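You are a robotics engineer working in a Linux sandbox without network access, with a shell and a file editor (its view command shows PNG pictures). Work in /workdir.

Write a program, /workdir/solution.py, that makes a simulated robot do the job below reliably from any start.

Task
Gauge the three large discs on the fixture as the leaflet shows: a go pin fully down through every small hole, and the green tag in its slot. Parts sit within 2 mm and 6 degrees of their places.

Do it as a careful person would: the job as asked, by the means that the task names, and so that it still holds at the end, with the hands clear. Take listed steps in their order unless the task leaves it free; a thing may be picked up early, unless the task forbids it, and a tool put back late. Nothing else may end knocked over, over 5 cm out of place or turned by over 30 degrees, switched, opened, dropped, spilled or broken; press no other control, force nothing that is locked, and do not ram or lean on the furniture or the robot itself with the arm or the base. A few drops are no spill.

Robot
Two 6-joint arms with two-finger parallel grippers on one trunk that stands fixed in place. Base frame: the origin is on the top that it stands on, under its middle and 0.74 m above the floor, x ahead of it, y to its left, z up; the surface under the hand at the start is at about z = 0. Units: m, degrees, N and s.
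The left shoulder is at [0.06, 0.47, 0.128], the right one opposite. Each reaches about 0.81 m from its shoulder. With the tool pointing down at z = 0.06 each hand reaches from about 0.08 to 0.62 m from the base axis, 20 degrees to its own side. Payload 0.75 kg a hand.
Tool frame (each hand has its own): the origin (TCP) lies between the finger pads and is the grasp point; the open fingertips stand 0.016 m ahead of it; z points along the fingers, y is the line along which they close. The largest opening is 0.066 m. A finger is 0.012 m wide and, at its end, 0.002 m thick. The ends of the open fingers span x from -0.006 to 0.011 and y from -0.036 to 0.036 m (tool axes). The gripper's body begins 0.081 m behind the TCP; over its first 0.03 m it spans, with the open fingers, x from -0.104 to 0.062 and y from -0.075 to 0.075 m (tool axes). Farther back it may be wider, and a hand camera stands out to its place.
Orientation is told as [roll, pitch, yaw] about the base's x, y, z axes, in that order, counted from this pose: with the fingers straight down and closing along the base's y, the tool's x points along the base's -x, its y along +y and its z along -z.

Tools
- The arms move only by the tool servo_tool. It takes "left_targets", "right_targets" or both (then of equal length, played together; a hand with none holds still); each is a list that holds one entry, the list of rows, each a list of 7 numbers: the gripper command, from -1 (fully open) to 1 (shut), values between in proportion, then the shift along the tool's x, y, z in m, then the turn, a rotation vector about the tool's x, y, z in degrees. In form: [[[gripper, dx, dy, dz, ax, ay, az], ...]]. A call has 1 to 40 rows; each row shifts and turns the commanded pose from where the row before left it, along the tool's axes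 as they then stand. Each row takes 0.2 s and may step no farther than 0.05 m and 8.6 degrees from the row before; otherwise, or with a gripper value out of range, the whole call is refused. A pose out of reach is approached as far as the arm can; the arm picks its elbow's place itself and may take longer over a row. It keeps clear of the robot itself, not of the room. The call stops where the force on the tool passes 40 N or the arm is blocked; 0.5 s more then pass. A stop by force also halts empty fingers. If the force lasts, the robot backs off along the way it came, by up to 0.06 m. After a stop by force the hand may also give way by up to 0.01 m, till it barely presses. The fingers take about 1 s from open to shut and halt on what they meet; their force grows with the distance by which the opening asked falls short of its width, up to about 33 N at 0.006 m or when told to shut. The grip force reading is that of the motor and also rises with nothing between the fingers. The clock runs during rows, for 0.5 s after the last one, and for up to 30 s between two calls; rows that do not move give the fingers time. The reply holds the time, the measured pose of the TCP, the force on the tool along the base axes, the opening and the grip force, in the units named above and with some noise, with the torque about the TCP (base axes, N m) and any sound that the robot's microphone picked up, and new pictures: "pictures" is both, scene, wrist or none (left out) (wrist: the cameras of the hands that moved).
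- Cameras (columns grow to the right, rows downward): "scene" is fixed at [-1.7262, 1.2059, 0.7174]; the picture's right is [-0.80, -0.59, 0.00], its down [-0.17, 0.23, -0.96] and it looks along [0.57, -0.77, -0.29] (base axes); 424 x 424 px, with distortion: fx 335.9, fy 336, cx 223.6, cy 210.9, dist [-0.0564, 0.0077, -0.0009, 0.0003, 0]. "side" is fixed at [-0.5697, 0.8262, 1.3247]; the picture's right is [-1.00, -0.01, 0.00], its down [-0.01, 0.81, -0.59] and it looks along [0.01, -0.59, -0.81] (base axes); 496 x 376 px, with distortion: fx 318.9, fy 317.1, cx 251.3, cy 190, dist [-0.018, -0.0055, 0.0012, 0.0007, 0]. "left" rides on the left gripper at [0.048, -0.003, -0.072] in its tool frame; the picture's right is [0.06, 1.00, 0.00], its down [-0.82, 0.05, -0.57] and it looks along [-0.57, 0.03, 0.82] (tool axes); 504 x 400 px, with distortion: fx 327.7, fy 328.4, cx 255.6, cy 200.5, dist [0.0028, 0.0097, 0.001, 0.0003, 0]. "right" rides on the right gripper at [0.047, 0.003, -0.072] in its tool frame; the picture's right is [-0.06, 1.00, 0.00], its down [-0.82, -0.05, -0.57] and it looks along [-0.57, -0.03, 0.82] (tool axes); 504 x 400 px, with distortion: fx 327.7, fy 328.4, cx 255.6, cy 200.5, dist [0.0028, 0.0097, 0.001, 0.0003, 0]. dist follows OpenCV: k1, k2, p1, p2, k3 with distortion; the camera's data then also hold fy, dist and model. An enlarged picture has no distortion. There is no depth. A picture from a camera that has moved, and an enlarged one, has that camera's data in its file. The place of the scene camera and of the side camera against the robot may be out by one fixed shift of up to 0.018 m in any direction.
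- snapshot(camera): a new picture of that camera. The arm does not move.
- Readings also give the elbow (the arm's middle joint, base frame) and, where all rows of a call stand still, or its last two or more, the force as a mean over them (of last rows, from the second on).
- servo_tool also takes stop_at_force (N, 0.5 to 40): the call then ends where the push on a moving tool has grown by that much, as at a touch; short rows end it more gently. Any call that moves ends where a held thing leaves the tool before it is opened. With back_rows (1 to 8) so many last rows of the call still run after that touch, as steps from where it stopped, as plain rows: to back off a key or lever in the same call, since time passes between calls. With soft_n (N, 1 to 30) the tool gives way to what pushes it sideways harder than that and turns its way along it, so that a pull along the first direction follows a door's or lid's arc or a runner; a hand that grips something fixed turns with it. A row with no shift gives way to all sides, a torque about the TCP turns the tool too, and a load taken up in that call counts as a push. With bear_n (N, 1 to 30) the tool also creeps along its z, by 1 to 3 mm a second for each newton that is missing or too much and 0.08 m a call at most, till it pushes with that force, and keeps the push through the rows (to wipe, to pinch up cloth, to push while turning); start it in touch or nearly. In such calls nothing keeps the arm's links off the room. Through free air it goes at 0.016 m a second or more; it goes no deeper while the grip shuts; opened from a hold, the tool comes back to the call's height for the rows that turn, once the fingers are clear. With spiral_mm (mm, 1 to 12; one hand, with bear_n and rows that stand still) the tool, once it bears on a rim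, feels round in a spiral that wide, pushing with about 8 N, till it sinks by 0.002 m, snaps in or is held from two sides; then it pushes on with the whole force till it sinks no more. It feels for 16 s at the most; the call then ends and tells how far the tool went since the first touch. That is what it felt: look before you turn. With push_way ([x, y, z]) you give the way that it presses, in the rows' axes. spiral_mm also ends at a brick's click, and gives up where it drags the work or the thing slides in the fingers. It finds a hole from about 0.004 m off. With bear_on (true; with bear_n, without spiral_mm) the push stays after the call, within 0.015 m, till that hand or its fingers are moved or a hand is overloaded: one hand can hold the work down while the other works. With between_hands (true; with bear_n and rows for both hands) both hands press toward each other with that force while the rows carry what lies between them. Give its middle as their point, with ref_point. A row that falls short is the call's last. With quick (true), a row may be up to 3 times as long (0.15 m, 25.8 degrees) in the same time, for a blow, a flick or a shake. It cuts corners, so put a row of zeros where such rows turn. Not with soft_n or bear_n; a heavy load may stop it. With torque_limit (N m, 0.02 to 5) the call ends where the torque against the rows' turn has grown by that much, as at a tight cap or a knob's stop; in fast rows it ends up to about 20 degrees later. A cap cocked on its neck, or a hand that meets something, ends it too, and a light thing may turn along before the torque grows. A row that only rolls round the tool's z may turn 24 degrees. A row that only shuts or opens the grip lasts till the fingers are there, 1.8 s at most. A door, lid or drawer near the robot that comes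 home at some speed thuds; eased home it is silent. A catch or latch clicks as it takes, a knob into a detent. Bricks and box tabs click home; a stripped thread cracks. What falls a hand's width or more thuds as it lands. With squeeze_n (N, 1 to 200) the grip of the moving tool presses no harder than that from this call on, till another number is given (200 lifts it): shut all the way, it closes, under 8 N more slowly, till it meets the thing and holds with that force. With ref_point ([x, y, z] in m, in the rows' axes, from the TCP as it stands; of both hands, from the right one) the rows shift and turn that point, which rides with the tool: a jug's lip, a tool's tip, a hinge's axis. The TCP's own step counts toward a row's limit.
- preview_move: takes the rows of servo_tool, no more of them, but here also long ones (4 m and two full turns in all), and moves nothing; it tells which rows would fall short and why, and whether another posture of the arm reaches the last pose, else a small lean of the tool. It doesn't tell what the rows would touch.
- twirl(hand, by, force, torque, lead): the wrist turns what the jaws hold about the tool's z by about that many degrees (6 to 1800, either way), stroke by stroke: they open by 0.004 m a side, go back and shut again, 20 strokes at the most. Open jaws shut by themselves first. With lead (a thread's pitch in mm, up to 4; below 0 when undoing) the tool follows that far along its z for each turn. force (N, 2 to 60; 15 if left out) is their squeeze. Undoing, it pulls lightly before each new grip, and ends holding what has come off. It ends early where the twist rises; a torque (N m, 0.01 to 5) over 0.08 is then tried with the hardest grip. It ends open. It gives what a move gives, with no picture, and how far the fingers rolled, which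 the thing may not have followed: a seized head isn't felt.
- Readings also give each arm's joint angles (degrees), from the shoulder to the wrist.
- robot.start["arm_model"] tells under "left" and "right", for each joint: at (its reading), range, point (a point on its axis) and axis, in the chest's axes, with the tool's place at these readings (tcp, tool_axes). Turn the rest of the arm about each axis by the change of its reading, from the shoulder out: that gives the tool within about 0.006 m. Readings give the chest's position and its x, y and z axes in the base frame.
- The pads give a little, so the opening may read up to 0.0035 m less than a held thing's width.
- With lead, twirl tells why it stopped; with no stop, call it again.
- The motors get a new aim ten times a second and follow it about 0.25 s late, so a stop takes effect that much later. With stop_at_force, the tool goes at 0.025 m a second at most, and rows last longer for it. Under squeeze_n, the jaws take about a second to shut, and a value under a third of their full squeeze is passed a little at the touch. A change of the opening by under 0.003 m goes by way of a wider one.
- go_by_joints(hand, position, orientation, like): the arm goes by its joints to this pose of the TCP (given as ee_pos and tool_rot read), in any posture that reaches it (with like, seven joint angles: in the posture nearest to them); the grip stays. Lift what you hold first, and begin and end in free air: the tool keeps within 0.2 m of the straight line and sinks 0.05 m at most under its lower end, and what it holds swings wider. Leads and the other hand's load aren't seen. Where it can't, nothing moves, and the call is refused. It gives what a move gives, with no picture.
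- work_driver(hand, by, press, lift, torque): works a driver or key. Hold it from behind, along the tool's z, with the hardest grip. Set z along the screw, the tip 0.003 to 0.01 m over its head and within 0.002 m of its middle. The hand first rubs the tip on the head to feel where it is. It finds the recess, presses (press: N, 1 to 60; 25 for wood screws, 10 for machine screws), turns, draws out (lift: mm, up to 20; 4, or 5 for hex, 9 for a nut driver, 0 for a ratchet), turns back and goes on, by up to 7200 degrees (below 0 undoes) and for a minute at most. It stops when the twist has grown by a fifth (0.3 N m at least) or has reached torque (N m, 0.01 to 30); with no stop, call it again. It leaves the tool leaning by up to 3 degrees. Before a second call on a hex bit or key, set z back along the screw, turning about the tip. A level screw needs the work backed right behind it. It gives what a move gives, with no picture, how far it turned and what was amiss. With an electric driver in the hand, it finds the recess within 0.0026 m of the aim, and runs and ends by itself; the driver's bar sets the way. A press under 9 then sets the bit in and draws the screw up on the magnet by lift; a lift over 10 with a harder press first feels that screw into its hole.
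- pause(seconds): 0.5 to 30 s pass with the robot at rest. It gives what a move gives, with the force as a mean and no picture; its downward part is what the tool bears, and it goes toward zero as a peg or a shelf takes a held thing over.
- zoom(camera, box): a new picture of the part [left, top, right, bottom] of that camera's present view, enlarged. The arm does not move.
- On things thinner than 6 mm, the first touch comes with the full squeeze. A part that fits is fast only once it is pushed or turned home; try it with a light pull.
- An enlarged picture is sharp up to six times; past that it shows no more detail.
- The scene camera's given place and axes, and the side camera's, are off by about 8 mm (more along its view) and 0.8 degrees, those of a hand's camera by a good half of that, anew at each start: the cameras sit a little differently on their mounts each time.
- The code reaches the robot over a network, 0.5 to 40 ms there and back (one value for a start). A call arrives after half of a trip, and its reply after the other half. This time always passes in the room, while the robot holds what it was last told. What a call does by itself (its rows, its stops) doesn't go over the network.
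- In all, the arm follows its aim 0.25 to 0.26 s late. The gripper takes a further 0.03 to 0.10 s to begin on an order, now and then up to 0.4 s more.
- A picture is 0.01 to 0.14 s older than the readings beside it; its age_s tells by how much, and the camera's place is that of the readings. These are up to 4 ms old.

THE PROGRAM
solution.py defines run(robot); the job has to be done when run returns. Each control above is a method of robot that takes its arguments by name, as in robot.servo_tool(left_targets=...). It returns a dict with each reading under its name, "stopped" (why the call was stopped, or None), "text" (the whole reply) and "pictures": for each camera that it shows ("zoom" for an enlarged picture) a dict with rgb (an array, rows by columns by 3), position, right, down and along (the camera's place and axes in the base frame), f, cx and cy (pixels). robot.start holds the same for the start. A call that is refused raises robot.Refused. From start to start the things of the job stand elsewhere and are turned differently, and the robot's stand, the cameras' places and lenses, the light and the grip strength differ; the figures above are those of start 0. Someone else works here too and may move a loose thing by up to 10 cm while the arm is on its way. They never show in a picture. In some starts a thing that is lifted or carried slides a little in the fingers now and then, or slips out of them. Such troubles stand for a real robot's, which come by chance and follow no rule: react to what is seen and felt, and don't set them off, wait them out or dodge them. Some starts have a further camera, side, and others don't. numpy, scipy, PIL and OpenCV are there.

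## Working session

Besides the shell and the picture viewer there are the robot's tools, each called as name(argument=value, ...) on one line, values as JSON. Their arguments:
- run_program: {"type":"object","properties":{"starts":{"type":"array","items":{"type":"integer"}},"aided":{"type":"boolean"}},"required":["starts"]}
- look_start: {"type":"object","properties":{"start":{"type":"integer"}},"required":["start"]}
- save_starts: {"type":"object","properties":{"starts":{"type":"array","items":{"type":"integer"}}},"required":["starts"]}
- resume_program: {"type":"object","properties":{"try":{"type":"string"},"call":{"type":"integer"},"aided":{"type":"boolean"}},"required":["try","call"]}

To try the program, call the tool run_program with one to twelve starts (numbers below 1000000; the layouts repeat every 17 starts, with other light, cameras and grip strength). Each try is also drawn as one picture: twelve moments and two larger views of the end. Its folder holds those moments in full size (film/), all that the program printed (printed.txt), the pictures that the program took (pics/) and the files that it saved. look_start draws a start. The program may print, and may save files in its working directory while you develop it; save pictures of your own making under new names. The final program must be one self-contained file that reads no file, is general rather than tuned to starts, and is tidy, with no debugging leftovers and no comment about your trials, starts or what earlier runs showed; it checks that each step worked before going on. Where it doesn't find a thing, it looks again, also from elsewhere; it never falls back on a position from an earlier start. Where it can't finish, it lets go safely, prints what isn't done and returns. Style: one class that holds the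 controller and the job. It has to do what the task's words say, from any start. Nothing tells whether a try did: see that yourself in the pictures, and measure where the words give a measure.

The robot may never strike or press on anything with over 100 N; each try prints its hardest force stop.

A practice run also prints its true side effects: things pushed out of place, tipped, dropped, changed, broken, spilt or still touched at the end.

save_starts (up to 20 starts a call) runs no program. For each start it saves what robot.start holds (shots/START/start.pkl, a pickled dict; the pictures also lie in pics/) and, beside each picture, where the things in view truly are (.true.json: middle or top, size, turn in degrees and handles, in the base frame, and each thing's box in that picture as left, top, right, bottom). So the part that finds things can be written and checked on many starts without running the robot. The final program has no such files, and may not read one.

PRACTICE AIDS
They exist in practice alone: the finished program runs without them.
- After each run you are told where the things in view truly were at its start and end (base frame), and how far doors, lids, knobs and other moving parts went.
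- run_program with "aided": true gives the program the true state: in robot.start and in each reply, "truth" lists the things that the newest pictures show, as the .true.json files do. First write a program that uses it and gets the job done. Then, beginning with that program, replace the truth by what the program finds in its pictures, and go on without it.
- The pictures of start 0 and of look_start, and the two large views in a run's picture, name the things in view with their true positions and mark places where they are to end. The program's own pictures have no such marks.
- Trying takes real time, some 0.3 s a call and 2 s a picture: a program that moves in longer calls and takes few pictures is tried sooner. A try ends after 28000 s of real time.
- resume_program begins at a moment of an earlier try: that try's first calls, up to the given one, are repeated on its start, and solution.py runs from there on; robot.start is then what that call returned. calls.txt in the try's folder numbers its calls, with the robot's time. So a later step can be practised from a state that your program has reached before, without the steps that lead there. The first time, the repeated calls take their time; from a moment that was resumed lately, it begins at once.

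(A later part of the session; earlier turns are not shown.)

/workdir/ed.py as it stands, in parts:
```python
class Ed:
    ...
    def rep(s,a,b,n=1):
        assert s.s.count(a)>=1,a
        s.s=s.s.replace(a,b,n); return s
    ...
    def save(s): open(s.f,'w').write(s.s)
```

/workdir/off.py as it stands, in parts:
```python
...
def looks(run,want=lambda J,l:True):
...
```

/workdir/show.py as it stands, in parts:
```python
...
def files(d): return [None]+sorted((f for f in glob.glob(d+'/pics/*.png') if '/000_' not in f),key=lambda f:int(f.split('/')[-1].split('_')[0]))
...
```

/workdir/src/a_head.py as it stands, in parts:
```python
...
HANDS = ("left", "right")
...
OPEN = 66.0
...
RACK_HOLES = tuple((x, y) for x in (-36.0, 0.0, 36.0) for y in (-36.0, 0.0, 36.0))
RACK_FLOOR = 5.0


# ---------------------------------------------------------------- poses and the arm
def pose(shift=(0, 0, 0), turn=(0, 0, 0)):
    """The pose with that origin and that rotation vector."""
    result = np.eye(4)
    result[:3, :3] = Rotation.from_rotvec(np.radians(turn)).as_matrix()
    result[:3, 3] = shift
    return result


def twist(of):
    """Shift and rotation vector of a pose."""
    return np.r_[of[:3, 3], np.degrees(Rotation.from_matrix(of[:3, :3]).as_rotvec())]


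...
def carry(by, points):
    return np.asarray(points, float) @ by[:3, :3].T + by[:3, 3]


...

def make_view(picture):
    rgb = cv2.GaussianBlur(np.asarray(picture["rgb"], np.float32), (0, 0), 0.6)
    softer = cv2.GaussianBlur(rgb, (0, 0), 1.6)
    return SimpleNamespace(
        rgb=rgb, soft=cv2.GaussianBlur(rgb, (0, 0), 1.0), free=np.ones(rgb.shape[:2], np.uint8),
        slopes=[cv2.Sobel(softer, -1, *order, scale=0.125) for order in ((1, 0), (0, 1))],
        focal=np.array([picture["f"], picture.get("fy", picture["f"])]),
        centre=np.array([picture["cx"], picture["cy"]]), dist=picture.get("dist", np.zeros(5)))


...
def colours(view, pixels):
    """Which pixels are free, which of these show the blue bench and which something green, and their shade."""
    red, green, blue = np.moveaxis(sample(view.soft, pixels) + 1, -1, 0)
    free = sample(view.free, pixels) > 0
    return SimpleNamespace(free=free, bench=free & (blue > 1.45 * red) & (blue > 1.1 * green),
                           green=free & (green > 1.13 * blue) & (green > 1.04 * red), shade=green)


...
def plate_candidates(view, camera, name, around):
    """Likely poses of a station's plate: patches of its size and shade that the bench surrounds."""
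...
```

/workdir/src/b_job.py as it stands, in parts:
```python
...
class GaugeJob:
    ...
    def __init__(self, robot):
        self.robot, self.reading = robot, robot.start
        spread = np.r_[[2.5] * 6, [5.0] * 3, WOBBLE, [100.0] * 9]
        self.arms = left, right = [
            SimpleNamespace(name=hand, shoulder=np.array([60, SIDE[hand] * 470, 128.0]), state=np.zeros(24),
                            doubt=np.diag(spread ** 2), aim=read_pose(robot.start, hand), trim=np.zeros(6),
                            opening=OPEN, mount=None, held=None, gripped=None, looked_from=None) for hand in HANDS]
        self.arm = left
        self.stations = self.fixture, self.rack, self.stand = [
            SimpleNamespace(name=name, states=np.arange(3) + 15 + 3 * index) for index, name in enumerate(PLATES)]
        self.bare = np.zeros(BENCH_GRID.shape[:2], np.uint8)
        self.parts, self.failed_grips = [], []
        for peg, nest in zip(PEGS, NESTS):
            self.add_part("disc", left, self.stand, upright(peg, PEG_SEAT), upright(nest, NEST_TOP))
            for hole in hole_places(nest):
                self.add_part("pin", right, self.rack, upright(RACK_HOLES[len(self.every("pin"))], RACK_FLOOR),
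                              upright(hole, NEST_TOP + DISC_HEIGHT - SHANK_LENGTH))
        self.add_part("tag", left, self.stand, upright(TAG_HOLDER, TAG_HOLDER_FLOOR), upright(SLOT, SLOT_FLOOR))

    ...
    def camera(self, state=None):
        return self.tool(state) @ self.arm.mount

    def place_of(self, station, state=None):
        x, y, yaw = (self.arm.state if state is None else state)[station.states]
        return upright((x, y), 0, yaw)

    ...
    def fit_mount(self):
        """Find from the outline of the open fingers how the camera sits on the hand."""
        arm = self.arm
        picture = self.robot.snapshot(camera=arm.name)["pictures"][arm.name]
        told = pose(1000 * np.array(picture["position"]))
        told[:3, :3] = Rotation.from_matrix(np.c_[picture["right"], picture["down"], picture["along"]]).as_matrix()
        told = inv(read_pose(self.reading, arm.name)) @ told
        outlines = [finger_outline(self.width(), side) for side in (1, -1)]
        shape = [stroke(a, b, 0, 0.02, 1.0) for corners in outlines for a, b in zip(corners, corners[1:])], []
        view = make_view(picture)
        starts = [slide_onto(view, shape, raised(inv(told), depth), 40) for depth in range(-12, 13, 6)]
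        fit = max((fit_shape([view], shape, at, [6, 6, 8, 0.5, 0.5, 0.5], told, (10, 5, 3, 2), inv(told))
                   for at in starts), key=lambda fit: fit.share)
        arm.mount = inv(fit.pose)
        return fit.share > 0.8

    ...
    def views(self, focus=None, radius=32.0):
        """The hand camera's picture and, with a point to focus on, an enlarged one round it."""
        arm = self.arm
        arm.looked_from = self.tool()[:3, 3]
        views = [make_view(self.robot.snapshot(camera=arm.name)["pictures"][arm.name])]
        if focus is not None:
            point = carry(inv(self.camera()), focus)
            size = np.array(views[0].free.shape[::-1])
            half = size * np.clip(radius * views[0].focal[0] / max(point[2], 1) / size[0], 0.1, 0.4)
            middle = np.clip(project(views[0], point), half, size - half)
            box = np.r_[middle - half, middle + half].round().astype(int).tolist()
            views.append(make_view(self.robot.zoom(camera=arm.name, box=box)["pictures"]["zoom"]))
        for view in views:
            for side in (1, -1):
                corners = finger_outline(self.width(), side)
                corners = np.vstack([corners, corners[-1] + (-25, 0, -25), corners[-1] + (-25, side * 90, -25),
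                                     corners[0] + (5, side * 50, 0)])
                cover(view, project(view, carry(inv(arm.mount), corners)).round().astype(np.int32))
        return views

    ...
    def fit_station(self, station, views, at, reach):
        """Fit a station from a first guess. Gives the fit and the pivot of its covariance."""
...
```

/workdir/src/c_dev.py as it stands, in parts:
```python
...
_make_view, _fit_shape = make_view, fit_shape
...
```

```bash
cd /workdir && cat src/c_dev.py; for f in off.py mk.sh sm.py t25.py t26.py src/e0.py src/e7.py t19.py t20.py; do echo "#### $f"; cat $f; done; ls runs
```

```text
# ======== development wrapper (not part of the final program)
import copy, os, pickle, sys, traceback
np.set_printoptions(suppress=True, linewidth=220, precision=2)
DEV = SimpleNamespace(log=[], notes=[], n=0, job=None, looks=[], fits=[], pic=0, all=[], drop=False, rng=None, cuts=None)


def note(*a):
    DEV.notes.append(f"[{DEV.n} p{DEV.pic}] " + " ".join(str(np.round(x, 2)) if isinstance(x, (float, np.ndarray)) else str(x) for x in a))


class Recorder:
    def __init__(s, robot):
        s.robot, s.start, s.Refused = robot, robot.start, robot.Refused
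        DEV.log.append({k: v for k, v in robot.start.items() if k != "pictures"})

    def let_slip(s, k):
        DEV.drop = False; arm = DEV.job.arm; key = arm.name + "_targets"; rows = [list(r) for r in k[key][0]]
        DEV.rng = DEV.rng or np.random.default_rng(int(s.start["pictures"]["left"]["rgb"].sum()))
        cut = int(DEV.rng.integers(1, len(rows) - 1)) if DEV.rng.random() < 0.6 else int(DEV.rng.integers(1, 4))
        if DEV.cuts: cut = min(int(DEV.rng.integers(*DEV.cuts)), len(rows) - 2)
        rows = rows[:cut + 4]; aim = DEV.log[-1]["aims"][arm.name]
        for i, row in enumerate(rows):
            aim = aim @ pose(1000 * np.array(row[1:4]), row[4:])
            if i >= cut: row[0] = 1 - 2 * (arm.held.style.width + 8) / OPEN
        r = s.robot.servo_tool(**{key: [rows]}); step = twist(inv(aim) @ read_pose(r, arm.name))
        s.robot.servo_tool(**{key: [[[1.0, *(step[:3] / 4000).tolist(), *(step[3:] / 4).tolist()]] * 4]})
        DEV.n += 1; DEV.log.append(dict(DEV.log[-1], pictures={}))
        return dict(r, **{"stopped": f"DEV SLIP in row {cut}", arm.name + "_gripper_width": 0.0})

    def __getattr__(s, name):
        def call(**k):
            if name == "servo_tool" and DEV.drop and DEV.job.arm.held and len(list(k.values())[0][0]) > 7:
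                r = s.let_slip(k)
            else:
                r = getattr(s.robot, name)(**k)
            DEV.n += 1
            d = dict(r); d["call"] = (name, k); d["pictures"] = {}
            for c, p in (r.get("pictures") or {}).items():
                DEV.pic += 1
                p["id"] = DEV.pic
                d["pictures"][c] = {a: b for a, b in p.items() if a != "rgb"}
            f = sys._getframe(1); st = []
            while f and f.f_code.co_name != "run":
                st.append(f.f_code.co_name); f = f.f_back
            d["stack"] = st[::-1]
            if DEV.job: d["aims"] = {a.name: a.aim for a in DEV.job.arms}
            DEV.log.append(d)
            if r.get("stopped"): note("STOPPED", st[::-1], r["stopped"])
            for line in r.get("text", "").splitlines():
                if "sound" in line or "heard" in line or "out of reach" in line: note("TEXT", st[::-1][1:], line[:250])
            return r
        return call


_make_view, _fit_shape = make_view, fit_shape


def make_view(p):
    v = _make_view(p); v.id = p.get("id"); return v


def fit_shape(views, shape, *a, **k):
    r = _fit_shape(views, shape, *a, **k); r.views, r.shape = views, shape; DEV.last = r; DEV.all.append(r); del DEV.all[:-400]; return r


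def keep(tag, fit):
    e = np.vstack(fit.shape[0]); e = e[unhidden(e[:, :3], inv(fit.pose)[:3, 3], fit.shape[1])]
    for v in fit.views:
        DEV.fits.append((v.id, tag, visible_edges(v, e, fit.pose)[1].astype(np.float32)))


def spy(name):
    def deco(after):
        old = getattr(GaugeJob, name, None)
        if old:
            def spied(self, *a, **k):
                return after(self, lambda: old(self, *a, **k), *a, **k)
            setattr(GaugeJob, name, spied)
    return deco


@spy("views")
def _(self, go, *a, **k):
    v = go()
    DEV.looks.append(dict(ids=[x.id for x in v], arm=self.arm.name, call=DEV.n, free=[cv2.imencode(".png", x.free)[1] for x in v],
                          job=copy.deepcopy({k: x for k, x in self.__dict__.items() if k not in ("robot", "reading")}),
                          reading={k: x for k, x in self.reading.items() if k != "pictures"}))
    return v


@spy("learn")
def _(self, go, station, fit, pivot):
    a = twist(inv(fit.pose @ pivot) @ inv(self.camera()) @ self.place_of(station) @ pivot)
    r = go(); keep(station.name, fit)
    note("  see", self.arm.name, station.name, fit.count, float(fit.share), "innov", a.round(1), "at", self.arm.state[station.states].round(1))
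    return r


@spy("track")
def _(self, go, station, *a, **k):
    r = go()
    if not r and sys._getframe(2).f_code.co_name != "blank_others": note("  TRACK FAILED", station.name, DEV.last.count, float(DEV.last.share)); keep("failed", DEV.last)
    return r


@spy("fit_held")
def _(self, go, *a, **k):
    arm = self.arm; part = arm.held; a = arm.gripped; DEV.all = []; r = go(); slid = arm.gripped is not a; P = pose(PINCH)
    f = next((f for f in DEV.all if np.allclose(arm.mount @ f.pose, part.pose)), DEV.all[1]); keep("held", f)
    note("  held", part.kind, "SLID" if slid else "", "" if r else "FAILED", len(DEV.all) // 2, "null", DEV.all[1].count, DEV.all[1].misses, float(DEV.all[1].surprise), "best", f.count, f.misses, float(f.surprise),
         "moved", twist(inv(P) @ part.pose @ inv(a) @ P).round(1), "foot", part.pose[:3, 3].round(1), "w", self.width())
    return r


@spy("measure")
def _(self, go, part, *a, **k):
    DEV.all = []; r = go(); f = max(DEV.all, key=lambda f: f.share); keep("part", f)
    note("  measure", part.name, r, f.count, np.array([x.share for x in DEV.all][:4]), float(f.share), twist(inv(part.seat) @ part.pose if part.home is self.fixture else part.pose).round(1)); return r


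@spy("ease")
def _(self, go, goal, point=PINCH, *a, **k):
    n = len(DEV.log); first = self.reading; r = go(); keep_ = self.reading; out = []; key = self.arm.name + "_force"
    for d in [first] + DEV.log[n:]:
        if key in d:
            self.reading = d; out.append("(%.1f %.1f %.1f F%.0f)" % (*(carry(self.tool(), point) - goal), d[key][2]))
    self.reading = keep_; note("  ease", " ".join(out)); return r


@spy("advance")
def _(self, go, part, *a, **k):
    note("=====", part.name, "from", part.home and part.home.name, "t", self.reading["time"]); return go()


@spy("fit_mount")
def _(self, go):
    DEV.all = []; r = go(); f = max(DEV.all, key=lambda f: f.share); keep("held", f); note("MOUNT", self.arm.name, r, float(f.share)); return r


@spy("find")
def _(self, go, station, *a, **k):
    note("FIND", station.name); return go()


@spy("settle")
def _(self, go, goal, within, point=PINCH, *a, **k):
    n = DEV.n; e0 = carry(self.tool(), point) - carry(goal, point); r = go(); t = self.tool()
    note("  settle", r, DEV.n - n, "from", e0.round(1), "to", (carry(t, point) - carry(goal, point)).round(1), twist(t @ inv(goal))[3:].round(1), "trim", self.arm.trim)
    return r


@spy("set_fingers")
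def _(self, go, opening, *a, **k):
    r = go(); note("  fingers", opening, self.width(), self.reading[self.arm.name + "_gripper_force"]); return r


@spy("plan_grip")
def _(self, go, part, *a, **k):
    c, g = r = go()
    if g is not None:
        t = self.pose_of(part) @ g
        note("PLAN", self.arm.name, part.kind, "cost", float(c), "lean", float(np.degrees(np.arctan2(-g[2, 0], -g[2, 2]))), "heading", float(bearing(t[:, 1]) - 90), "q", inverse(self.arm, t).round(), "strain", float(self.strain(t)),
             "gap", float(gaps(carry(t, hand_points(part.style.opening)), self.obstacles(part)).min()))
    return r


@spy("fit_stray")
def _(self, go, part, views, guesses, *a, **k):
    score, at = r = go()
    if at is None: note("  stray none"); return r
    seen = inv(self.camera()) @ at; keep("part", SimpleNamespace(shape=PART_SHAPES[part.kind](inv(seen)[:3, 3]), pose=seen, views=views))
    M = MIDDLES[part.kind]
    note("  stray", len(guesses), float(score), (at @ M)[:3, 3].round(1), "tilt", round(tilt(at)), "way", round(bearing(at[:, 2])), *(["moved", twist(inv(guesses[0] @ M) @ at @ M).round(1)] if len(guesses) == 1 else []))
    return r


@spy("search")
def _(self, go, part, *a, **k):
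    note("SEARCH", part.name); return go()


@spy("lay_down")
def _(self, go, part, *a, **k):
    note("LAY", part.name, "lean", float(bearing(-part.pose[[2, 0], 2]))); r = go(); note("LAY done", part.home is None, part.pose[:3, 3].round(), "tilt", round(tilt(part.pose)), "way", round(bearing(part.pose[:, 2]))); return r


def run(robot):
    DEV.job = job = GaugeJob(Recorder(robot))
    try:
        experiment(job)
    except Exception:
        note(traceback.format_exc()); print(traceback.format_exc()[-600:])
    finally:
        open("notes.txt", "w").write("\n".join(DEV.notes) + "\n")
        pickle.dump(dict(log=DEV.log, looks=DEV.looks, fits=DEV.fits), open("log.pkl", "wb"))
        print("calls", DEV.n, "pictures", DEV.pic, "time", job.reading["time"])
#### off.py
"""replay looks of a run offline"""
import glob,pickle,sys,time,copy,numpy as np,cv2
exec(open('src/a_head.py').read()); exec(open('src/b_job.py').read())
from show import files
np.set_printoptions(suppress=True,linewidth=200,precision=2)
def looks(run,want=lambda J,l:True):
    d='runs/'+run if not run.startswith('runs') else run; D=pickle.load(open(d+'/log.pkl','rb')); F=files(d)
    P={p['id']:p for r in D['log'] for p in r.get('pictures',{}).values()}
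    for l in D['looks']:
        J=GaugeJob.__new__(GaugeJob); J.__dict__.update(l['job']); J.reading=l['reading']
        for p in J.parts: p.style=STYLES['fallen tag' if p.style.width==50 else p.kind]
        J.__dict__.setdefault('bare',np.ones(BENCH_GRID.shape[:2],np.uint8))
        if not want(J,l): continue
        V=[]
        for i,f in zip(l['ids'],l['free']):
            v=make_view(dict(P[i],rgb=cv2.imread(F[i])[...,::-1])); v.free=cv2.imdecode(f,0); v.slopes=[s*v.free[...,None] for s in v.slopes]; v.id=i; V.append(v)
        yield J,V,l
def draw(v,shape,at,k=2,im=None,col=(255,0,255)):
    if im is None: im=cv2.resize(v.rgb[...,::-1].clip(0,255).astype(np.uint8),None,fx=k,fy=k,interpolation=cv2.INTER_CUBIC)
    e=np.vstack(shape[0]); e=e[unhidden(e[:,:3],inv(at)[:3,3],shape[1])]
    for u in visible_edges(v,e,at)[1]: cv2.circle(im,(int(round(((u[0]+.5)*k-.5)*16)),int(round(((u[1]+.5)*k-.5)*16))),14,col,-1,cv2.LINE_AA,4)
    return im
#### mk.sh
#!/bin/sh
cat src/a_head.py src/b_job.py src/c_dev.py src/$1.py > solution.py && python3 -m py_compile solution.py
#### sm.py
"""sm.py RUNGLOB: oddities and figures of runs"""
import sys,glob,re,numpy as np
for d in sorted(glob.glob('runs/'+sys.argv[1]+'*')):
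    N=[re.sub(r' +',' ',l).replace('[ ','[') for l in open(d+'/notes.txt').read().splitlines()]; print('##',d); cur=''
    sh={k:[] for k in ('fixture','rack','stand','held','measure')}; land=0
    for l in N:
        if '=====' in l: cur=' '.join(l.split()[3:5])
        m=re.search(r'see \w+ (\w+) (\d+) ([\d.]+)',l)
        if m: sh[m.group(1)].append(float(m.group(3)))
        m=re.search(r'held .* best (\d+) (\d+)',l)
        if m: sh['held'].append(round(int(m.group(1))/max(int(m.group(1))+int(m.group(2)),1),2))
        m=re.search(r'measure .*\] ([\d.]+) \[',l)
        if m: sh['measure'].append(float(m.group(1)))
        m=re.search(r'settle \w+ (\d+)',l)
        if m: land+=int(m.group(1))
        m=re.search(r'ease .* ([\d.]+) F(\d+)\)$',l); stall=m and float(m.group(1))>2.5
        if (cur and 'FIND' in l) or stall or re.search('FAIL|TEXT|STOP|False|SLID|LOST|Trace|SEARCH|LAY',l):
            print('  ',cur,re.sub(r"'(experiment|spied|_|<lambda>|advance|glide|drive|work|run)',? ?| trim.*",'',l)[:190])
    print('   shares',{k:(min(v),float(np.median(v).round(2))) for k,v in sh.items() if v},'landings',land)
#### t25.py
from off import *
from mont import mont
ims=[];names=[]
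for run,ids in (('026_start212',(3,6)),('026_start210',(5,6,7,8))):
    for J,V,l in looks(run,lambda J,l:l['ids'][-1] in ids):
        v=V[0]; c=colours(v,np.indices(v.free.shape[::-1]).T); im=v.rgb[...,::-1].clip(0,255).astype(np.uint8).copy(); 
        im[::2,::2][c.bench[::2,::2]]=(0,255,255); ims.append(im); names.append(run[-3:]+' %d'%v.id)
cv2.imwrite('my/a.png',mont(ims,3,(504,400),names))
#### t26.py
"""colour figures of bench, plates and green parts in the survey pictures"""
from off import *
import re
out=[];done=set()
for d in sorted(glob.glob('runs/0*'),reverse=True):
    s=int(d.split('start')[1])
    if s in done or int(d[5:8])<10: continue
    try: N=open(d+'/notes.txt').read().splitlines(); L=list(looks(d,lambda J,l:l['ids'][-1]<=9 and not any(p.tries for p in J.parts)))
    except Exception as e: continue
    if not L or not hasattr(L[0][0],"arm") or not hasattr(L[0][0].parts[0],"astray"): continue
    done.add(s)
    for J,V,l in L:
        v=V[0]; m=[re.search(r'see \w+ (\w+) .* at \[([^]]*)\]',x) for x in N if x.split()[1]=='p%d]'%v.id and ' see ' in x]
        lg=np.log(v.soft+1); ch=np.dstack([lg[...,2]-lg[...,0],lg[...,2]-lg[...,1],v.soft[...,1]]); c=colours(v,np.indices(v.free.shape[::-1]).T)
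        row=dict(s=s,id=v.id,arm=J.arm.name,run=d,bench=np.median(ch[c.bench],0),b5=np.percentile(ch[c.bench][:,0],10),frac=c.bench.sum()/c.free.sum(),fing=np.median(ch[~c.free],0))
        if m:
            name=m[0].group(1); x,y,yaw=map(float,m[0].group(2).split()); st=getattr(J,name)
            fit,_=J.fit_station(st,V,inv(J.camera())@upright((x,y),0,yaw),40)
            hx,hy,top=PLATES[name]; g=np.array([(a*hx,b*hy,top) for a in np.linspace(-.9,.9,15) for b in np.linspace(-.9,.9,15)]); u=project(v,carry(fit.pose,g)); ok=sample(v.free,u)>0
            row.update(name=name,plate=np.median(sample(ch,u)[ok],0),at=fit.pose,share=fit.share)
            if name=='rack': u=project(v,carry(fit.pose,[(*xy,40) for xy in RACK_HOLES])); row['green']=np.median(sample(ch,u),0)
            if name=='stand': u=project(v,carry(fit.pose,[(40,-38+k,30) for k in range(-15,16,3)])); row['green']=np.median(sample(ch,u),0)
        out.append(row)
pickle.dump(out,open('my/col.pkl','wb'))
P=lambda a:np.percentile(a,[0,10,50,90,100],axis=0).T.round(2).tolist()
print(len(done),len(out)); print('bench',P([r['bench'] for r in out])); print('frac',P([r['frac'] for r in out])); print('b10-bench',P([r['b5']-r['bench'][0] for r in out])); print('fing-bench',P([r['fing']-r['bench'] for r in out]))
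for n in PLATES:
    R=[r for r in out if r.get('name')==n and r['share']>.6]
    print(n,len(R),P([r['plate'] for r in R])); print('  minus bench',P([r['plate'][:2]-r['bench'][:2] for r in R]),'shade ratio',P([r['plate'][2]/r['bench'][2] for r in R]))
    if n!='fixture': print('  green',P([r['green'] for r in R]),'\n  minus bench',P([r['green'][:2]-r['bench'][:2] for r in R]))
#### src/e0.py


def experiment(self):
    self.work()
    print("tries", [p.tries for p in self.parts])
#### src/e7.py


def experiment(self):
    import time
    arm = self.arm; rob = self.robot.robot; rng = np.random.default_rng(0); out = []
    def ask(t):
        step = twist(inv(arm.aim) @ t)
        try:
            r = rob.preview_move(**{arm.name + "_targets": [[np.r_[-1, step[:3] / 1000, step[3:]].tolist()]]})
        except rob.Refused as e:
            r = dict(text="REFUSED " + str(e))
        if len(out) < 3: print({k: v for k, v in r.items() if k != "pictures"})
        out.append((t, r["text"]))
    t0 = time.time()
    self.travel(hand_pose((300, 330, 120), -30, 0))
    while len(out) < 700:
        r = rng.uniform(105, 215); a = -30 + rng.uniform(-25, 25)
        p = np.r_[arm.shoulder[:2] + r * towards(a), rng.uniform(5, 130)]
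        t = pose(p, (*(rng.uniform(0, 50) * towards(rng.uniform(0, 360))), 0)) @ hand_pose((0, 0, 0), a + rng.uniform(-150, 150), 0)
        q = inverse(arm, t)
        if np.all(q > JOINT_LOW) and np.all(q < JOINT_HIGH): ask(t)
    self.travel(hand_pose((200, 130, 120), -70, 0))
    while len(out) < 1100:
        r = rng.uniform(50, 190); a = rng.uniform(-30, 110)
        p = np.r_[r * towards(a), rng.uniform(5, 130)]
        t = pose(p, (*(rng.uniform(0, 50) * towards(rng.uniform(0, 360))), 0)) @ hand_pose((0, 0, 0), -80 + rng.uniform(-150, 150), 0)
        q = inverse(arm, t)
        if np.all(q > JOINT_LOW) and np.all(q < JOINT_HIGH): ask(t)
    pickle.dump(out, open("prev.pkl", "wb")); print(time.time() - t0)
#### t19.py
import pickle,glob,sys,numpy as np
exec(open('src/a_head.py').read()+open('src/b_job.py').read())
np.set_printoptions(suppress=True,precision=0,linewidth=200)
ROB=[drum((-15,0),0,80,48),drum((-15,0),0,1000,30)]+[drum((60,y),0,top,r) for y in (-470,470) for top,r in ((84,110),(150,45))]
for d in sorted(glob.glob('runs/021*')+glob.glob('runs/018*')):
    L=pickle.load(open(d+'/log.pkl','rb'))['log']; rec=[]
    for i,(a,b) in enumerate(zip(L,L[1:])):
        if b['call'][0]!='servo_tool' or 'aims' not in a: continue
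        (k,v),=b['call'][1].items(); aim=a['aims'][k[:-8]]; g=[]
        for row in v[0]:
            aim=aim@pose(1000*np.array(row[1:4]),row[4:]); g.append(gaps(carry(aim,hand_points((1-row[0])*33)),ROB))
        g=np.array(g)
        if 'body' in b['text']: print('   ',i+1,b['stack'][-4],g.min(1)[-4:],len(g),b['text'].split('row ')[1][:3])
        else: rec.append((g.min(0),i+1,[s for s in b['stack'] if s not in('spied','_','<lambda>')][-4:-2]))
    G=np.array([r[0] for r in rec]); print(d,G.min(0),rec[G.min(1).argmin()][1:])
#### t20.py
"""t20.py RUN PIC: grip options of the first unseated part"""
from off import *
import off
np.set_printoptions(precision=0)
for J,V,l in looks(sys.argv[1],lambda J,l:l['ids'][-1]==int(sys.argv[2])):
    p=J.unseated()[0]; J.failed_grips=[]; print(p.name,p.astray,J.pose_of(p)[:3,3],J.arm.trim,J.arm.state[:15])
    keep=[]; old=off.cheapest; off.cheapest=lambda o:(keep.append(o),old(o))[1]
    t=time.time(); J.plan_grip(p); print(time.time()-t); S=J.obstacles(p); O=keep[-1]; seen=set()
    for c,g in sorted(O,key=lambda o:o[0]):
        t=J.pose_of(p)@g; q=J.joints_for(t)+J.arm.trim; lean=round(bearing(-inv(g)[[2,0],2]))
        if lean in seen: continue
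        seen.add(lean)
        print(round(c,1),'lean',lean,'hd',round(bearing(t[:,1])-90),q,'trunk',gaps(carry(forward(J.arm,q),hand_points(p.style.opening)),TRUNK).min().round(),'gap',np.sort(gaps(carry(t,hand_points(p.style.opening)),S))[:3],'place',round(J.best_turn(p,inv(g),S)[0],1))
002_start5
003_start5
004_start5
005_start5
006_start5
006_start8
007_start1
008_start0
008_start16
008_start2
008_start4
009_start2
010_start4
011_start21
011_start23
011_start33
012_start38
012_start50
013_start10
013_start11
013_start12
013_start13
013_start14
013_start3
013_start7
013_start9
014_start12
015_start12
016_start13
017_start12
018_start15
018_start17
018_start18
018_start19
018_start20
018_start22
018_start24
018_start25
018_start29
018_start30
018_start40
018_start55
019_start100
019_start101
019_start102
019_start103
019_start104
019_start105
020_start106
020_start107
020_start108
020_start109
021_start200
021_start201
021_start202
021_start203
021_start204
021_start205
021_start206
021_start207
021_start208
021_start209
021_start21
021_start55
022_start201
023_start201
024_start110
024_start111
024_start112
024_start113
024_start114
024_start115
024_start116
024_start117
024_start118
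024_start119
024_start123
024_start125
025_start111
025_start113
025_start115
025_start116
025_start117
025_start118
025_start119
025_start125
026_start201
026_start210
026_start211
026_start212
026_start213
026_start214
026_start215
026_start216
026_start217
026_start218
026_start219
026_start220
```

```bash
cd /workdir && cp src/a_head.py src/a_head_v7.py && cp src/b_job.py src/b_job_v7.py && cat > t27.py <<'E'
import pickle,numpy as np
np.set_printoptions(suppress=True,precision=2,linewidth=200)
out=pickle.load(open('my/col.pkl','rb'))
P=lambda a:np.percentile(a,[0,10,50,90,100],axis=0).T.round(2).tolist()
print(len(out)); print('bench',P([r['bench'] for r in out])); print('frac',P([r['frac'] for r in out])); print('b10-bench',P([r['b5']-r['bench'][0] for r in out])); print('fing-bench',P([r['fing']-r['bench'] for r in out]))
for n in ('fixture','rack','stand'):
    R=[r for r in out if r.get('name')==n and r['share']>.6]
    print(n,len(R),P([r['plate'] for r in R])); print('  minus bench',P([r['plate'][:2]-r['bench'][:2] for r in R]),'shade ratio',P([r['plate'][2]/r['bench'][2] for r in R]))
    if n!='fixture': print('  green',P([r['green'] for r in R]),'\n  minus bench',P([r['green'][:2]-r['bench'][:2] for r in R]))
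E
python3 t27.py; cat show.py; cat ed.py; cat mont.py; python3 show.py 026_start212 3 1 1 2 3 4 5 6
```

```text
269
bench [[0.44, 0.54, 0.64, 0.73, 0.82], [0.17, 0.22, 0.26, 0.31, 0.36], [64.85, 78.24, 94.42, 109.92, 136.39]]
frac [0.3, 0.52, 0.67, 0.82, 0.93]
b10-bench [-0.36, -0.16, -0.11, -0.09, -0.05]
fing-bench [[-0.71, -0.61, -0.51, -0.42, -0.21], [-0.32, -0.28, -0.23, -0.19, -0.09], [-98.8, -80.51, -68.74, -56.92, -48.23]]
fixture 130 [[-0.12, 0.05, 0.15, 0.26, 0.35], [-0.06, 0.02, 0.07, 0.12, 0.19], [25.42, 38.33, 53.24, 72.17, 104.12]]
  minus bench [[-0.59, -0.54, -0.47, -0.43, -0.39], [-0.24, -0.21, -0.19, -0.17, -0.15]] shade ratio [0.39, 0.44, 0.54, 0.8, 0.9]
rack 65 [[-0.14, -0.09, -0.01, 0.06, 0.09], [-0.12, -0.07, -0.04, 0.0, 0.02], [123.29, 159.98, 186.31, 213.22, 254.64]]
  minus bench [[-0.71, -0.68, -0.61, -0.58, -0.55], [-0.32, -0.31, -0.3, -0.29, -0.26]] shade ratio [1.63, 1.7, 1.88, 2.15, 2.29]
  green [[0.02, 0.12, 0.21, 0.3, 0.42], [-0.63, -0.57, -0.49, -0.4, 0.11], [19.92, 110.49, 136.43, 179.17, 211.02]] 
  minus bench [[-0.53, -0.5, -0.38, -0.32, -0.29], [-0.88, -0.8, -0.74, -0.69, -0.12]]
stand 65 [[-0.22, -0.08, -0.0, 0.07, 0.11], [-0.13, -0.06, -0.03, 0.01, 0.04], [135.17, 148.92, 180.79, 216.98, 252.06]]
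  minus bench [[-0.74, -0.71, -0.66, -0.61, -0.59], [-0.31, -0.31, -0.29, -0.28, -0.27]] shade ratio [1.74, 1.81, 1.95, 2.4, 2.52]
  green [[-0.41, -0.21, -0.12, 0.02, 0.23], [-0.48, -0.35, -0.27, -0.15, 0.11], [20.85, 112.58, 156.7, 186.53, 204.3]] 
  minus bench [[-0.87, -0.84, -0.78, -0.69, -0.44], [-0.65, -0.61, -0.54, -0.47, -0.17]]
"""show.py RUN cols scale id id ... : pictures of a run with the fitted edges (negative id: bare)"""
import sys, glob, pickle, cv2, numpy as np
from types import SimpleNamespace
from mont import mont
def folder(run): return sorted(glob.glob(f'runs/{run}') or glob.glob(f'runs/{run}*'))[0]
def files(d): return [None]+sorted((f for f in glob.glob(d+'/pics/*.png') if '/000_' not in f),key=lambda f:int(f.split('/')[-1].split('_')[0]))
if __name__=='__main__':
    d=folder(sys.argv[1]); F=files(d); D=pickle.load(open(d+'/log.pkl','rb')); k=float(sys.argv[3]); ims=[]; names=[]
    for a in sys.argv[4:]:
        for i in (range(int(a.split(':')[0]),int(a.split(':')[1])+1) if ':' in a else [int(a)]):
            im=cv2.resize(cv2.imread(F[abs(i)]),None,fx=k,fy=k,interpolation=cv2.INTER_CUBIC)
            for j,tag,U in D['fits']:
                if j==i:
                    for u in U: cv2.circle(im,(int(round(((u[0]+.5)*k-.5)*16)),int(round(((u[1]+.5)*k-.5)*16))),12,{'held':(255,0,255),'part':(0,255,255),'failed':(255,255,0)}.get(tag,(0,0,255)),-1,cv2.LINE_AA,4)
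            ims.append(im); names.append(str(abs(i)))
    cv2.imwrite('my/a.png',mont(ims,int(sys.argv[2]),(int(504*k),int(400*k)),names))
class Ed:
    def __init__(s,f): s.f='/workdir/'+f; s.s=open(s.f).read()
    def rep(s,a,b,n=1):
        assert s.s.count(a)>=1,a
        s.s=s.s.replace(a,b,n); return s
    def between(s,a,b,new):
        i=s.s.index(a); j=s.s.index(b,i) if b else len(s.s)
        s.s=s.s[:i]+new+s.s[j:]; return s
    def save(s): open(s.f,'w').write(s.s)
import sys, cv2, numpy as np, os
def mont(ims, cols=3, size=(504,400), names=None):
    out=[]
    for i,im in enumerate(ims):
        s=min(size[0]/im.shape[1], size[1]/im.shape[0])
        if abs(s-1)>0.02: im=cv2.resize(im,None,fx=s,fy=s,interpolation=cv2.INTER_AREA if s<1 else cv2.INTER_CUBIC)
        c=np.zeros((size[1],size[0],3),np.uint8); im=im[:size[1],:size[0]]; c[:im.shape[0],:im.shape[1]]=im
        if names: cv2.putText(c,names[i],(4,16),0,0.55,(0,255,255),1,cv2.LINE_AA)
        out.append(c)
    while len(out)%cols: out.append(np.zeros_like(out[0]))
    return np.vstack([np.hstack(out[i:i+cols]) for i in range(0,len(out),cols)])
if __name__=='__main__':
    fs=sys.argv[3:]
    cv2.imwrite(sys.argv[1], mont([cv2.imread(f) for f in fs], int(sys.argv[2]), names=[os.path.basename(f) for f in fs]))
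```

View /workdir/my/a.png

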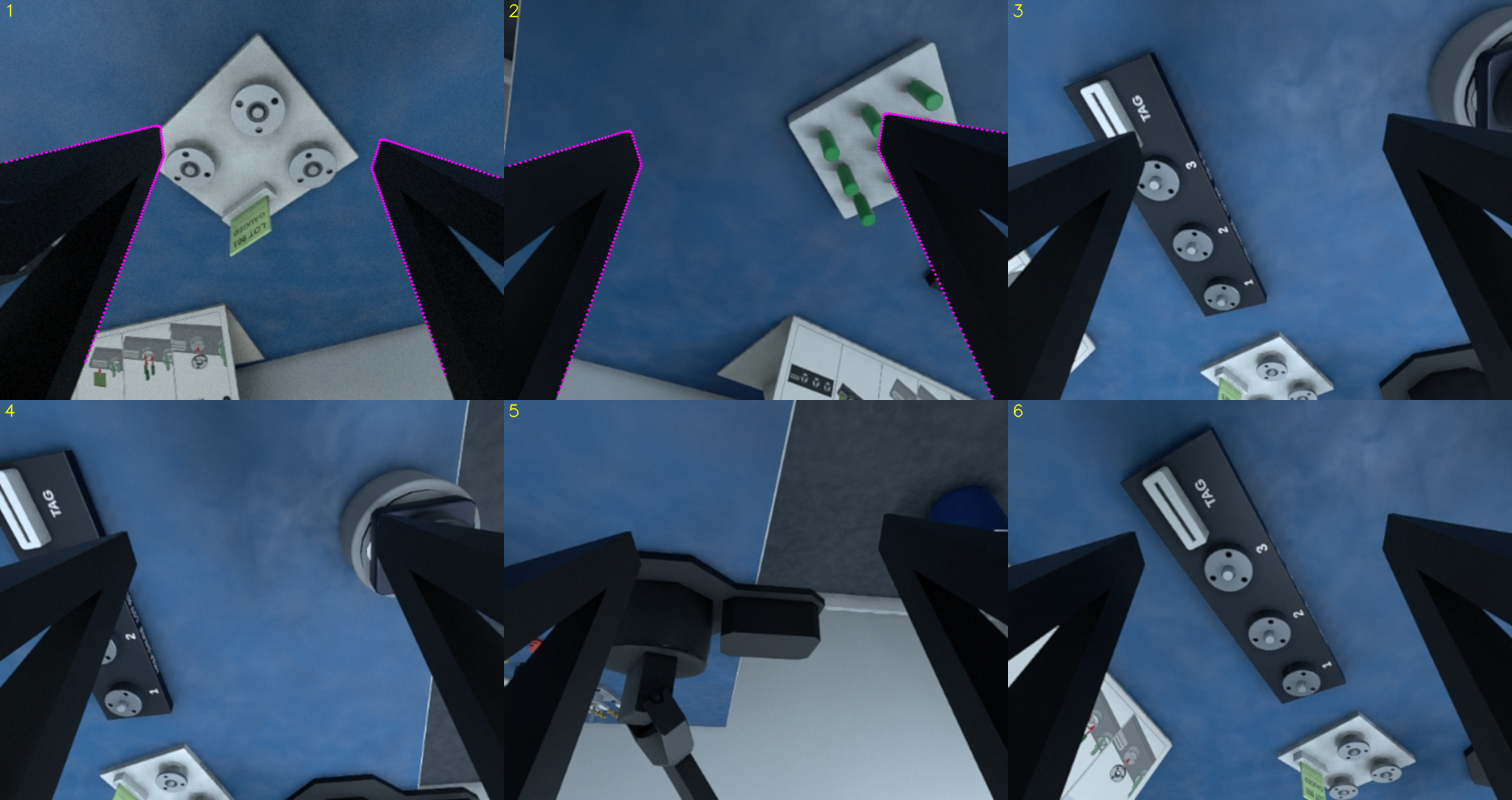

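```bash
cd /workdir && cat > t28.py <<'E'
import pickle,numpy as np,cv2
from show import files
np.set_printoptions(suppress=True,precision=2,linewidth=200)
out=pickle.load(open('my/col.pkl','rb'))
P=lambda a:np.percentile(a,[0,10,50,90,100],axis=0).T.round(2).tolist()
def hue(rgb):
    p=cv2.blur(np.float32(rgb),(5,5)).reshape(-1,3)+1
    b=p[(p[:,2]>1.3*p[:,0])&(p[:,1]>0.7*np.median(p[:,1]))]
    return np.median(b/b[:,1:2],axis=0),len(b)/len(p)
C={}
for r in out:
    k=r['run'],r['arm']
    if k not in C:
        f=[f for f in files(r['run'])[1:] if r['arm'] in f][0]; C[k]=hue(cv2.imread(f)[...,::-1])
    h=np.log(C[k][0]); r['cal']=np.array([h[2]-h[0],h[2]])
print('share',P([c[1] for c in C.values()]),'hue',P([c[0] for c in C.values()]))
print('bench-cal',P([r['bench'][:2]-r['cal'] for r in out]),'b10',P([r['b5']-r['cal'][0] for r in out]))
for n in ('fixture','rack','stand'):
    R=[r for r in out if r.get('name')==n and r['share']>.6]
    print(n,P([r['plate'][:2]-r['cal'] for r in R]))
    if n!='fixture': print('  green',P([r['green'][:2]-r['cal'] for r in R]))
E
python3 t28.py
```

```text
share [0.34, 0.43, 0.54, 0.61, 0.64] hue [[0.55, 0.6, 0.66, 0.71, 0.76], [1.0, 1.0, 1.0, 1.0, 1.0], [1.2, 1.27, 1.32, 1.39, 1.46]]
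bench-cal [[-0.23, -0.14, -0.07, -0.02, 0.04], [-0.05, -0.03, -0.02, -0.0, 0.01]] b10 [-0.49, -0.27, -0.18, -0.13, -0.07]
fixture [[-0.72, -0.63, -0.55, -0.5, -0.46], [-0.26, -0.23, -0.21, -0.19, -0.17]]
rack [[-0.81, -0.72, -0.67, -0.64, -0.6], [-0.34, -0.32, -0.31, -0.3, -0.27]]
  green [[-0.54, -0.52, -0.47, -0.39, -0.34], [-0.9, -0.82, -0.76, -0.7, -0.13]]
stand [[-0.88, -0.82, -0.75, -0.68, -0.64], [-0.34, -0.33, -0.31, -0.3, -0.28]]
  green [[-1.02, -0.97, -0.88, -0.77, -0.41], [-0.67, -0.63, -0.56, -0.49, -0.16]]
```

```bash
cd /workdir && grep -n "soft\b" src/a_head.py src/b_job.py; python3 - <<'E'
from ed import Ed
Ed('src/a_head.py').rep('''def make_view(picture):
''','''def white_balance(picture):
    """Gains that give the bench its true blue, whatever the colour cast of the camera and the light."""
    pixels = cv2.blur(np.float32(picture["rgb"]), (5, 5)).reshape(-1, 3) + 1
    red, green, blue = pixels.T
    bench = pixels[(blue > 1.25 * red) & (green > 0.7 * np.median(green))]
    return np.float32(BENCH_HUE / np.median(np.vstack([BENCH_HUE, bench / bench[:, 1:2]]), axis=0))


def make_view(picture, balance=1.0):
''').rep("soft=cv2.GaussianBlur(rgb, (0, 0), 1.0),","soft=cv2.GaussianBlur(rgb, (0, 0), 1.0) * balance,").rep("(blue > 1.45 * red) & (blue > 1.1 * green)","(blue > 1.4 * red) & (blue > 1.14 * green)").rep('''RACK_FLOOR = 5.0
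''','''RACK_FLOOR = 5.0
BENCH_HUE = (0.66, 1.0, 1.32)
''').save()
Ed('src/b_job.py').rep("opening=OPEN, mount=None, held=None, gripped=None, looked_from=None) for hand in HANDS]","opening=OPEN, mount=None, balance=None, held=None, gripped=None, looked_from=None)\n            for hand in HANDS]").rep("arm.mount = inv(fit.pose)","arm.mount, arm.balance = inv(fit.pose), white_balance(picture)").rep('["pictures"][arm.name])]','["pictures"][arm.name], arm.balance)]').rep('["pictures"]["zoom"]))','["pictures"]["zoom"], arm.balance))').rep('"""Find from the outline of the open fingers how the camera sits on the hand."""','"""Find from the outline of the open fingers how the camera sits on the hand, and its colour cast."""').save()
Ed('src/c_dev.py').rep("def make_view(p):\n    v = _make_view(p)","def make_view(p, *a):\n    v = _make_view(p, *a)").save()
Ed('off.py').rep("    for l in D['looks']:","    B={h:white_balance(dict(rgb=cv2.imread([f for f in F[1:] if h in f][0])[...,::-1])) for h in HANDS if any(h in f for f in F[1:])}\n    for l in D['looks']:").rep("[...,::-1])); v.free","[...,::-1]),getattr(J.arm,'balance',B[J.arm.name])); v.free").save()
E
cat > t29.py <<'E'
"""find: best fit and its rivals in the survey pictures"""
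from off import *
import re,json
done=set(); part=int(sys.argv[1])
for d in sorted(glob.glob('runs/0*'),reverse=True):
    s=int(d.split('start')[1])
    if s in done or int(d[5:8])<18: continue
    done.add(s)
    if s%2!=part: continue
    N=open(d+'/notes.txt').read().splitlines()
    finds=[(int(x.split()[1][1:-1]),x.split()[3]) for x in N if ' FIND ' in x]
    for J,V,l in looks(d,lambda J,l:l['ids'][-1]<=12 and not any(p.tries for p in J.parts)):
        v=V[0]; name=[n for p,n in finds if p<v.id][-1]; st=getattr(J,name); cam=J.camera(); xy=carry(cam,(0,-.15*310,310))[:2]; t=time.time()
        G=plate_candidates(v,cam,name,xy); n=len(G)
        if name=='fixture': G=G+[g@pose((0,k,0)) for g in G for k in (-80,80)]
        if J.arm.state[st.states].any(): G.append(J.place_of(st))
        F=[J.fit_station(st,V,inv(cam)@g,24)[0] for g in G]
        if not F: print(s,v.id,name,'none'); continue
        sc=np.array([f.count*f.share for f in F]); b=F[sc.argmax()]; far=np.array([norm(twist(inv(b.pose)@f.pose))>40 for f in F]); r=max([f for f,x in zip(F,far) if x],key=lambda f:f.count*f.share)
        ok=~far&(sc>.9*sc.max())
        print(s,v.id,J.arm.name[0],name,n,'best',b.count,round(b.share,2),np.flatnonzero(ok),'rival',r.count,round(r.share,2),twist(inv(b.pose)@r.pose)[[0,1,5]].round(),'lead',round(sc.max()-r.count*r.share),round(time.time()-t,1),flush=True)
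E
export OMP_NUM_THREADS=1; python3 t29.py 0 > my/f0.txt & python3 t29.py 1 > my/f1.txt; wait; cat my/f0.txt my/f1.txt | wc -l; cat my/f0.txt my/f1.txt | awk '{print $(NF-1), $0}' | sort -n | head -40;  grep -h "^21[02] " my/f0.txt
```

```text
src/a_head.py:281:        rgb=rgb, soft=cv2.GaussianBlur(rgb, (0, 0), 1.0), free=np.ones(rgb.shape[:2], np.uint8),
src/a_head.py:320:    red, green, blue = np.moveaxis(sample(view.soft, pixels) + 1, -1, 0)
229
0 100 4 r rack 12 best 651 0.97 [1] rival 651 0.97 [ -0.  -0. 180.] lead 0 2.4
0 101 4 r rack 12 best 698 0.9 [0] rival 698 0.9 [   0.    0. -180.] lead 0 2.9
0 102 4 r rack 12 best 547 0.75 [0] rival 547 0.75 [ -0.   0. 180.] lead 0 2.5
0 103 4 r rack 8 best 821 0.92 [1] rival 821 0.92 [ -0.  -0. 180.] lead 0 1.9
0 104 4 r rack 4 best 603 0.86 [0] rival 603 0.86 [-0. -0. 90.] lead 0 1.1
0 105 4 r rack 8 best 325 0.94 [1] rival 325 0.94 [   0.    0. -180.] lead 0 1.6
0 106 4 r rack 8 best 769 0.92 [0] rival 769 0.92 [ -0.  -0. 180.] lead 0 1.5
0 107 4 r rack 8 best 498 0.91 [4] rival 498 0.91 [ 0.  0. 90.] lead 0 1.7
0 108 4 r rack 12 best 566 0.86 [0] rival 566 0.86 [   0.   -0. -180.] lead 0 2.0
0 109 4 r rack 8 best 879 0.95 [0] rival 879 0.95 [   0.   -0. -180.] lead 0 1.6
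0 110 4 r rack 8 best 713 0.86 [0] rival 713 0.86 [   0.   -0. -180.] lead 0 1.2
0 111 4 r rack 4 best 546 0.75 [0] rival 546 0.75 [  0.   0. 180.] lead 0 0.8
0 112 4 r rack 12 best 698 0.95 [0] rival 698 0.95 [   0.   -0. -180.] lead 0 2.2
0 113 4 r rack 12 best 742 0.98 [1] rival 742 0.98 [  0.   0. 180.] lead 0 2.0
0 114 4 r rack 12 best 484 0.85 [0] rival 484 0.85 [ 0. -0. 90.] lead 0 2.1
0 115 4 r rack 8 best 526 0.75 [0] rival 526 0.75 [   0.   -0. -180.] lead 0 2.1
0 116 4 r rack 8 best 766 0.86 [0] rival 766 0.86 [  0.  -0. 180.] lead 0 1.4
0 117 4 r rack 8 best 615 0.88 [0] rival 615 0.88 [  -0.   -0. -180.] lead 0 1.3
0 118 4 r rack 12 best 635 0.88 [0] rival 635 0.88 [ 0. -0. 90.] lead 0 2.1
0 119 4 r rack 12 best 597 0.8 [1] rival 597 0.8 [ -0.  -0. 180.] lead 0 1.9
0 123 4 r rack 4 best 632 0.89 [0] rival 632 0.89 [-0. -0. 90.] lead 0 0.8
0 125 4 r rack 12 best 648 0.94 [0] rival 648 0.94 [-0. -0. 90.] lead 0 2.3
0 15 4 r rack 12 best 694 0.89 [0] rival 694 0.89 [  -0.   -0. -180.] lead 0 2.1
0 17 4 r rack 12 best 572 0.79 [1] rival 572 0.79 [ -0.  -0. 180.] lead 0 2.1
0 18 4 r rack 12 best 752 0.85 [1] rival 752 0.85 [ -0.   0. 180.] lead 0 2.2
0 19 4 r rack 4 best 599 0.85 [1] rival 599 0.85 [ -0.   0. 180.] lead 0 1.1
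0 20 4 r rack 8 best 562 0.9 [0] rival 562 0.9 [-0. -0. 90.] lead 0 1.5
0 200 4 r rack 8 best 541 0.77 [0] rival 541 0.77 [  -0.   -0. -180.] lead 0 1.3
0 201 4 r rack 12 best 776 0.86 [1] rival 776 0.86 [   0.   -0. -180.] lead 0 2.5
0 202 4 r rack 12 best 725 0.92 [1] rival 725 0.92 [ -0.  -0. 180.] lead 0 2.0
0 203 4 r rack 12 best 646 0.84 [0] rival 646 0.84 [ -0.   0. 180.] lead 0 2.2
0 204 4 r rack 12 best 560 0.77 [1] rival 560 0.77 [  -0.   -0. -180.] lead 0 2.0
0 205 4 r rack 8 best 759 0.89 [0] rival 759 0.89 [  -0.   -0. -180.] lead 0 1.5
0 206 4 r rack 4 best 575 0.86 [1] rival 575 0.86 [  -0.    0. -180.] lead 0 0.8
0 207 4 r rack 8 best 322 0.96 [0] rival 322 0.96 [ 0. -0. 90.] lead 0 1.0
0 208 4 r rack 8 best 767 0.92 [0] rival 767 0.92 [   0.   -0. -180.] lead 0 1.3
0 209 4 r rack 8 best 555 0.91 [0] rival 555 0.91 [   0.   -0. -180.] lead 0 1.2
0 21 4 r rack 8 best 748 0.89 [0] rival 748 0.89 [ 0.  0. 90.] lead 0 1.2
0 210 4 r rack 12 best 621 0.93 [1] rival 621 0.93 [  0.   0. 180.] lead 0 2.3
0 211 4 r rack 8 best 800 0.87 [0] rival 800 0.87 [  -0.    0. -180.] lead 0 1.5
212 3 r fixture 2 best 659 0.9 [0] rival 433 0.56 [-1. 79. -0.] lead 354 1.2
212 4 r fixture 4 best 371 0.9 [2] rival 211 0.43 [-7. 73.  0.] lead 244 1.2
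212 5 r fixture 6 best 160 0.2 [15] rival 125 0.17 [  -3. -237.  177.] lead 12 2.6
212 6 r fixture 2 best 757 0.91 [0] rival 430 0.6 [ -0. -80.   0.] lead 433 1.0
212 7 r fixture 2 best 554 0.94 [0] rival 292 0.84 [  0. -80.   0.] lead 274 0.9
212 8 r fixture 2 best 722 0.92 [0] rival 441 0.66 [-2. 76. -1.] lead 374 0.8
210 3 r fixture 2 best 680 0.98 [0] rival 402 0.9 [ -1. -79.  -0.] lead 302 0.9
210 4 r rack 12 best 621 0.93 [1] rival 621 0.93 [  0.   0. 180.] lead 0 2.3
210 5 l fixture 2 best 694 0.99 [0 6] rival 495 0.6 [ -0. -80.  -0.] lead 391 0.9
210 6 l fixture 4 best 599 0.96 [ 0 12] rival 478 0.58 [  0. -81.  -0.] lead 298 1.4
210 7 l fixture 4 best 703 0.98 [ 0 12] rival 395 0.77 [ 0. 80. -0.] lead 385 1.4
210 8 l fixture 2 best 282 1.0 [6] rival 131 0.51 [ -0. -53.  -0.] lead 216 0.6
210 9 l stand 12 best 488 0.92 [1] rival 285 0.55 [  -1.    1. -179.] lead 294 1.4
```

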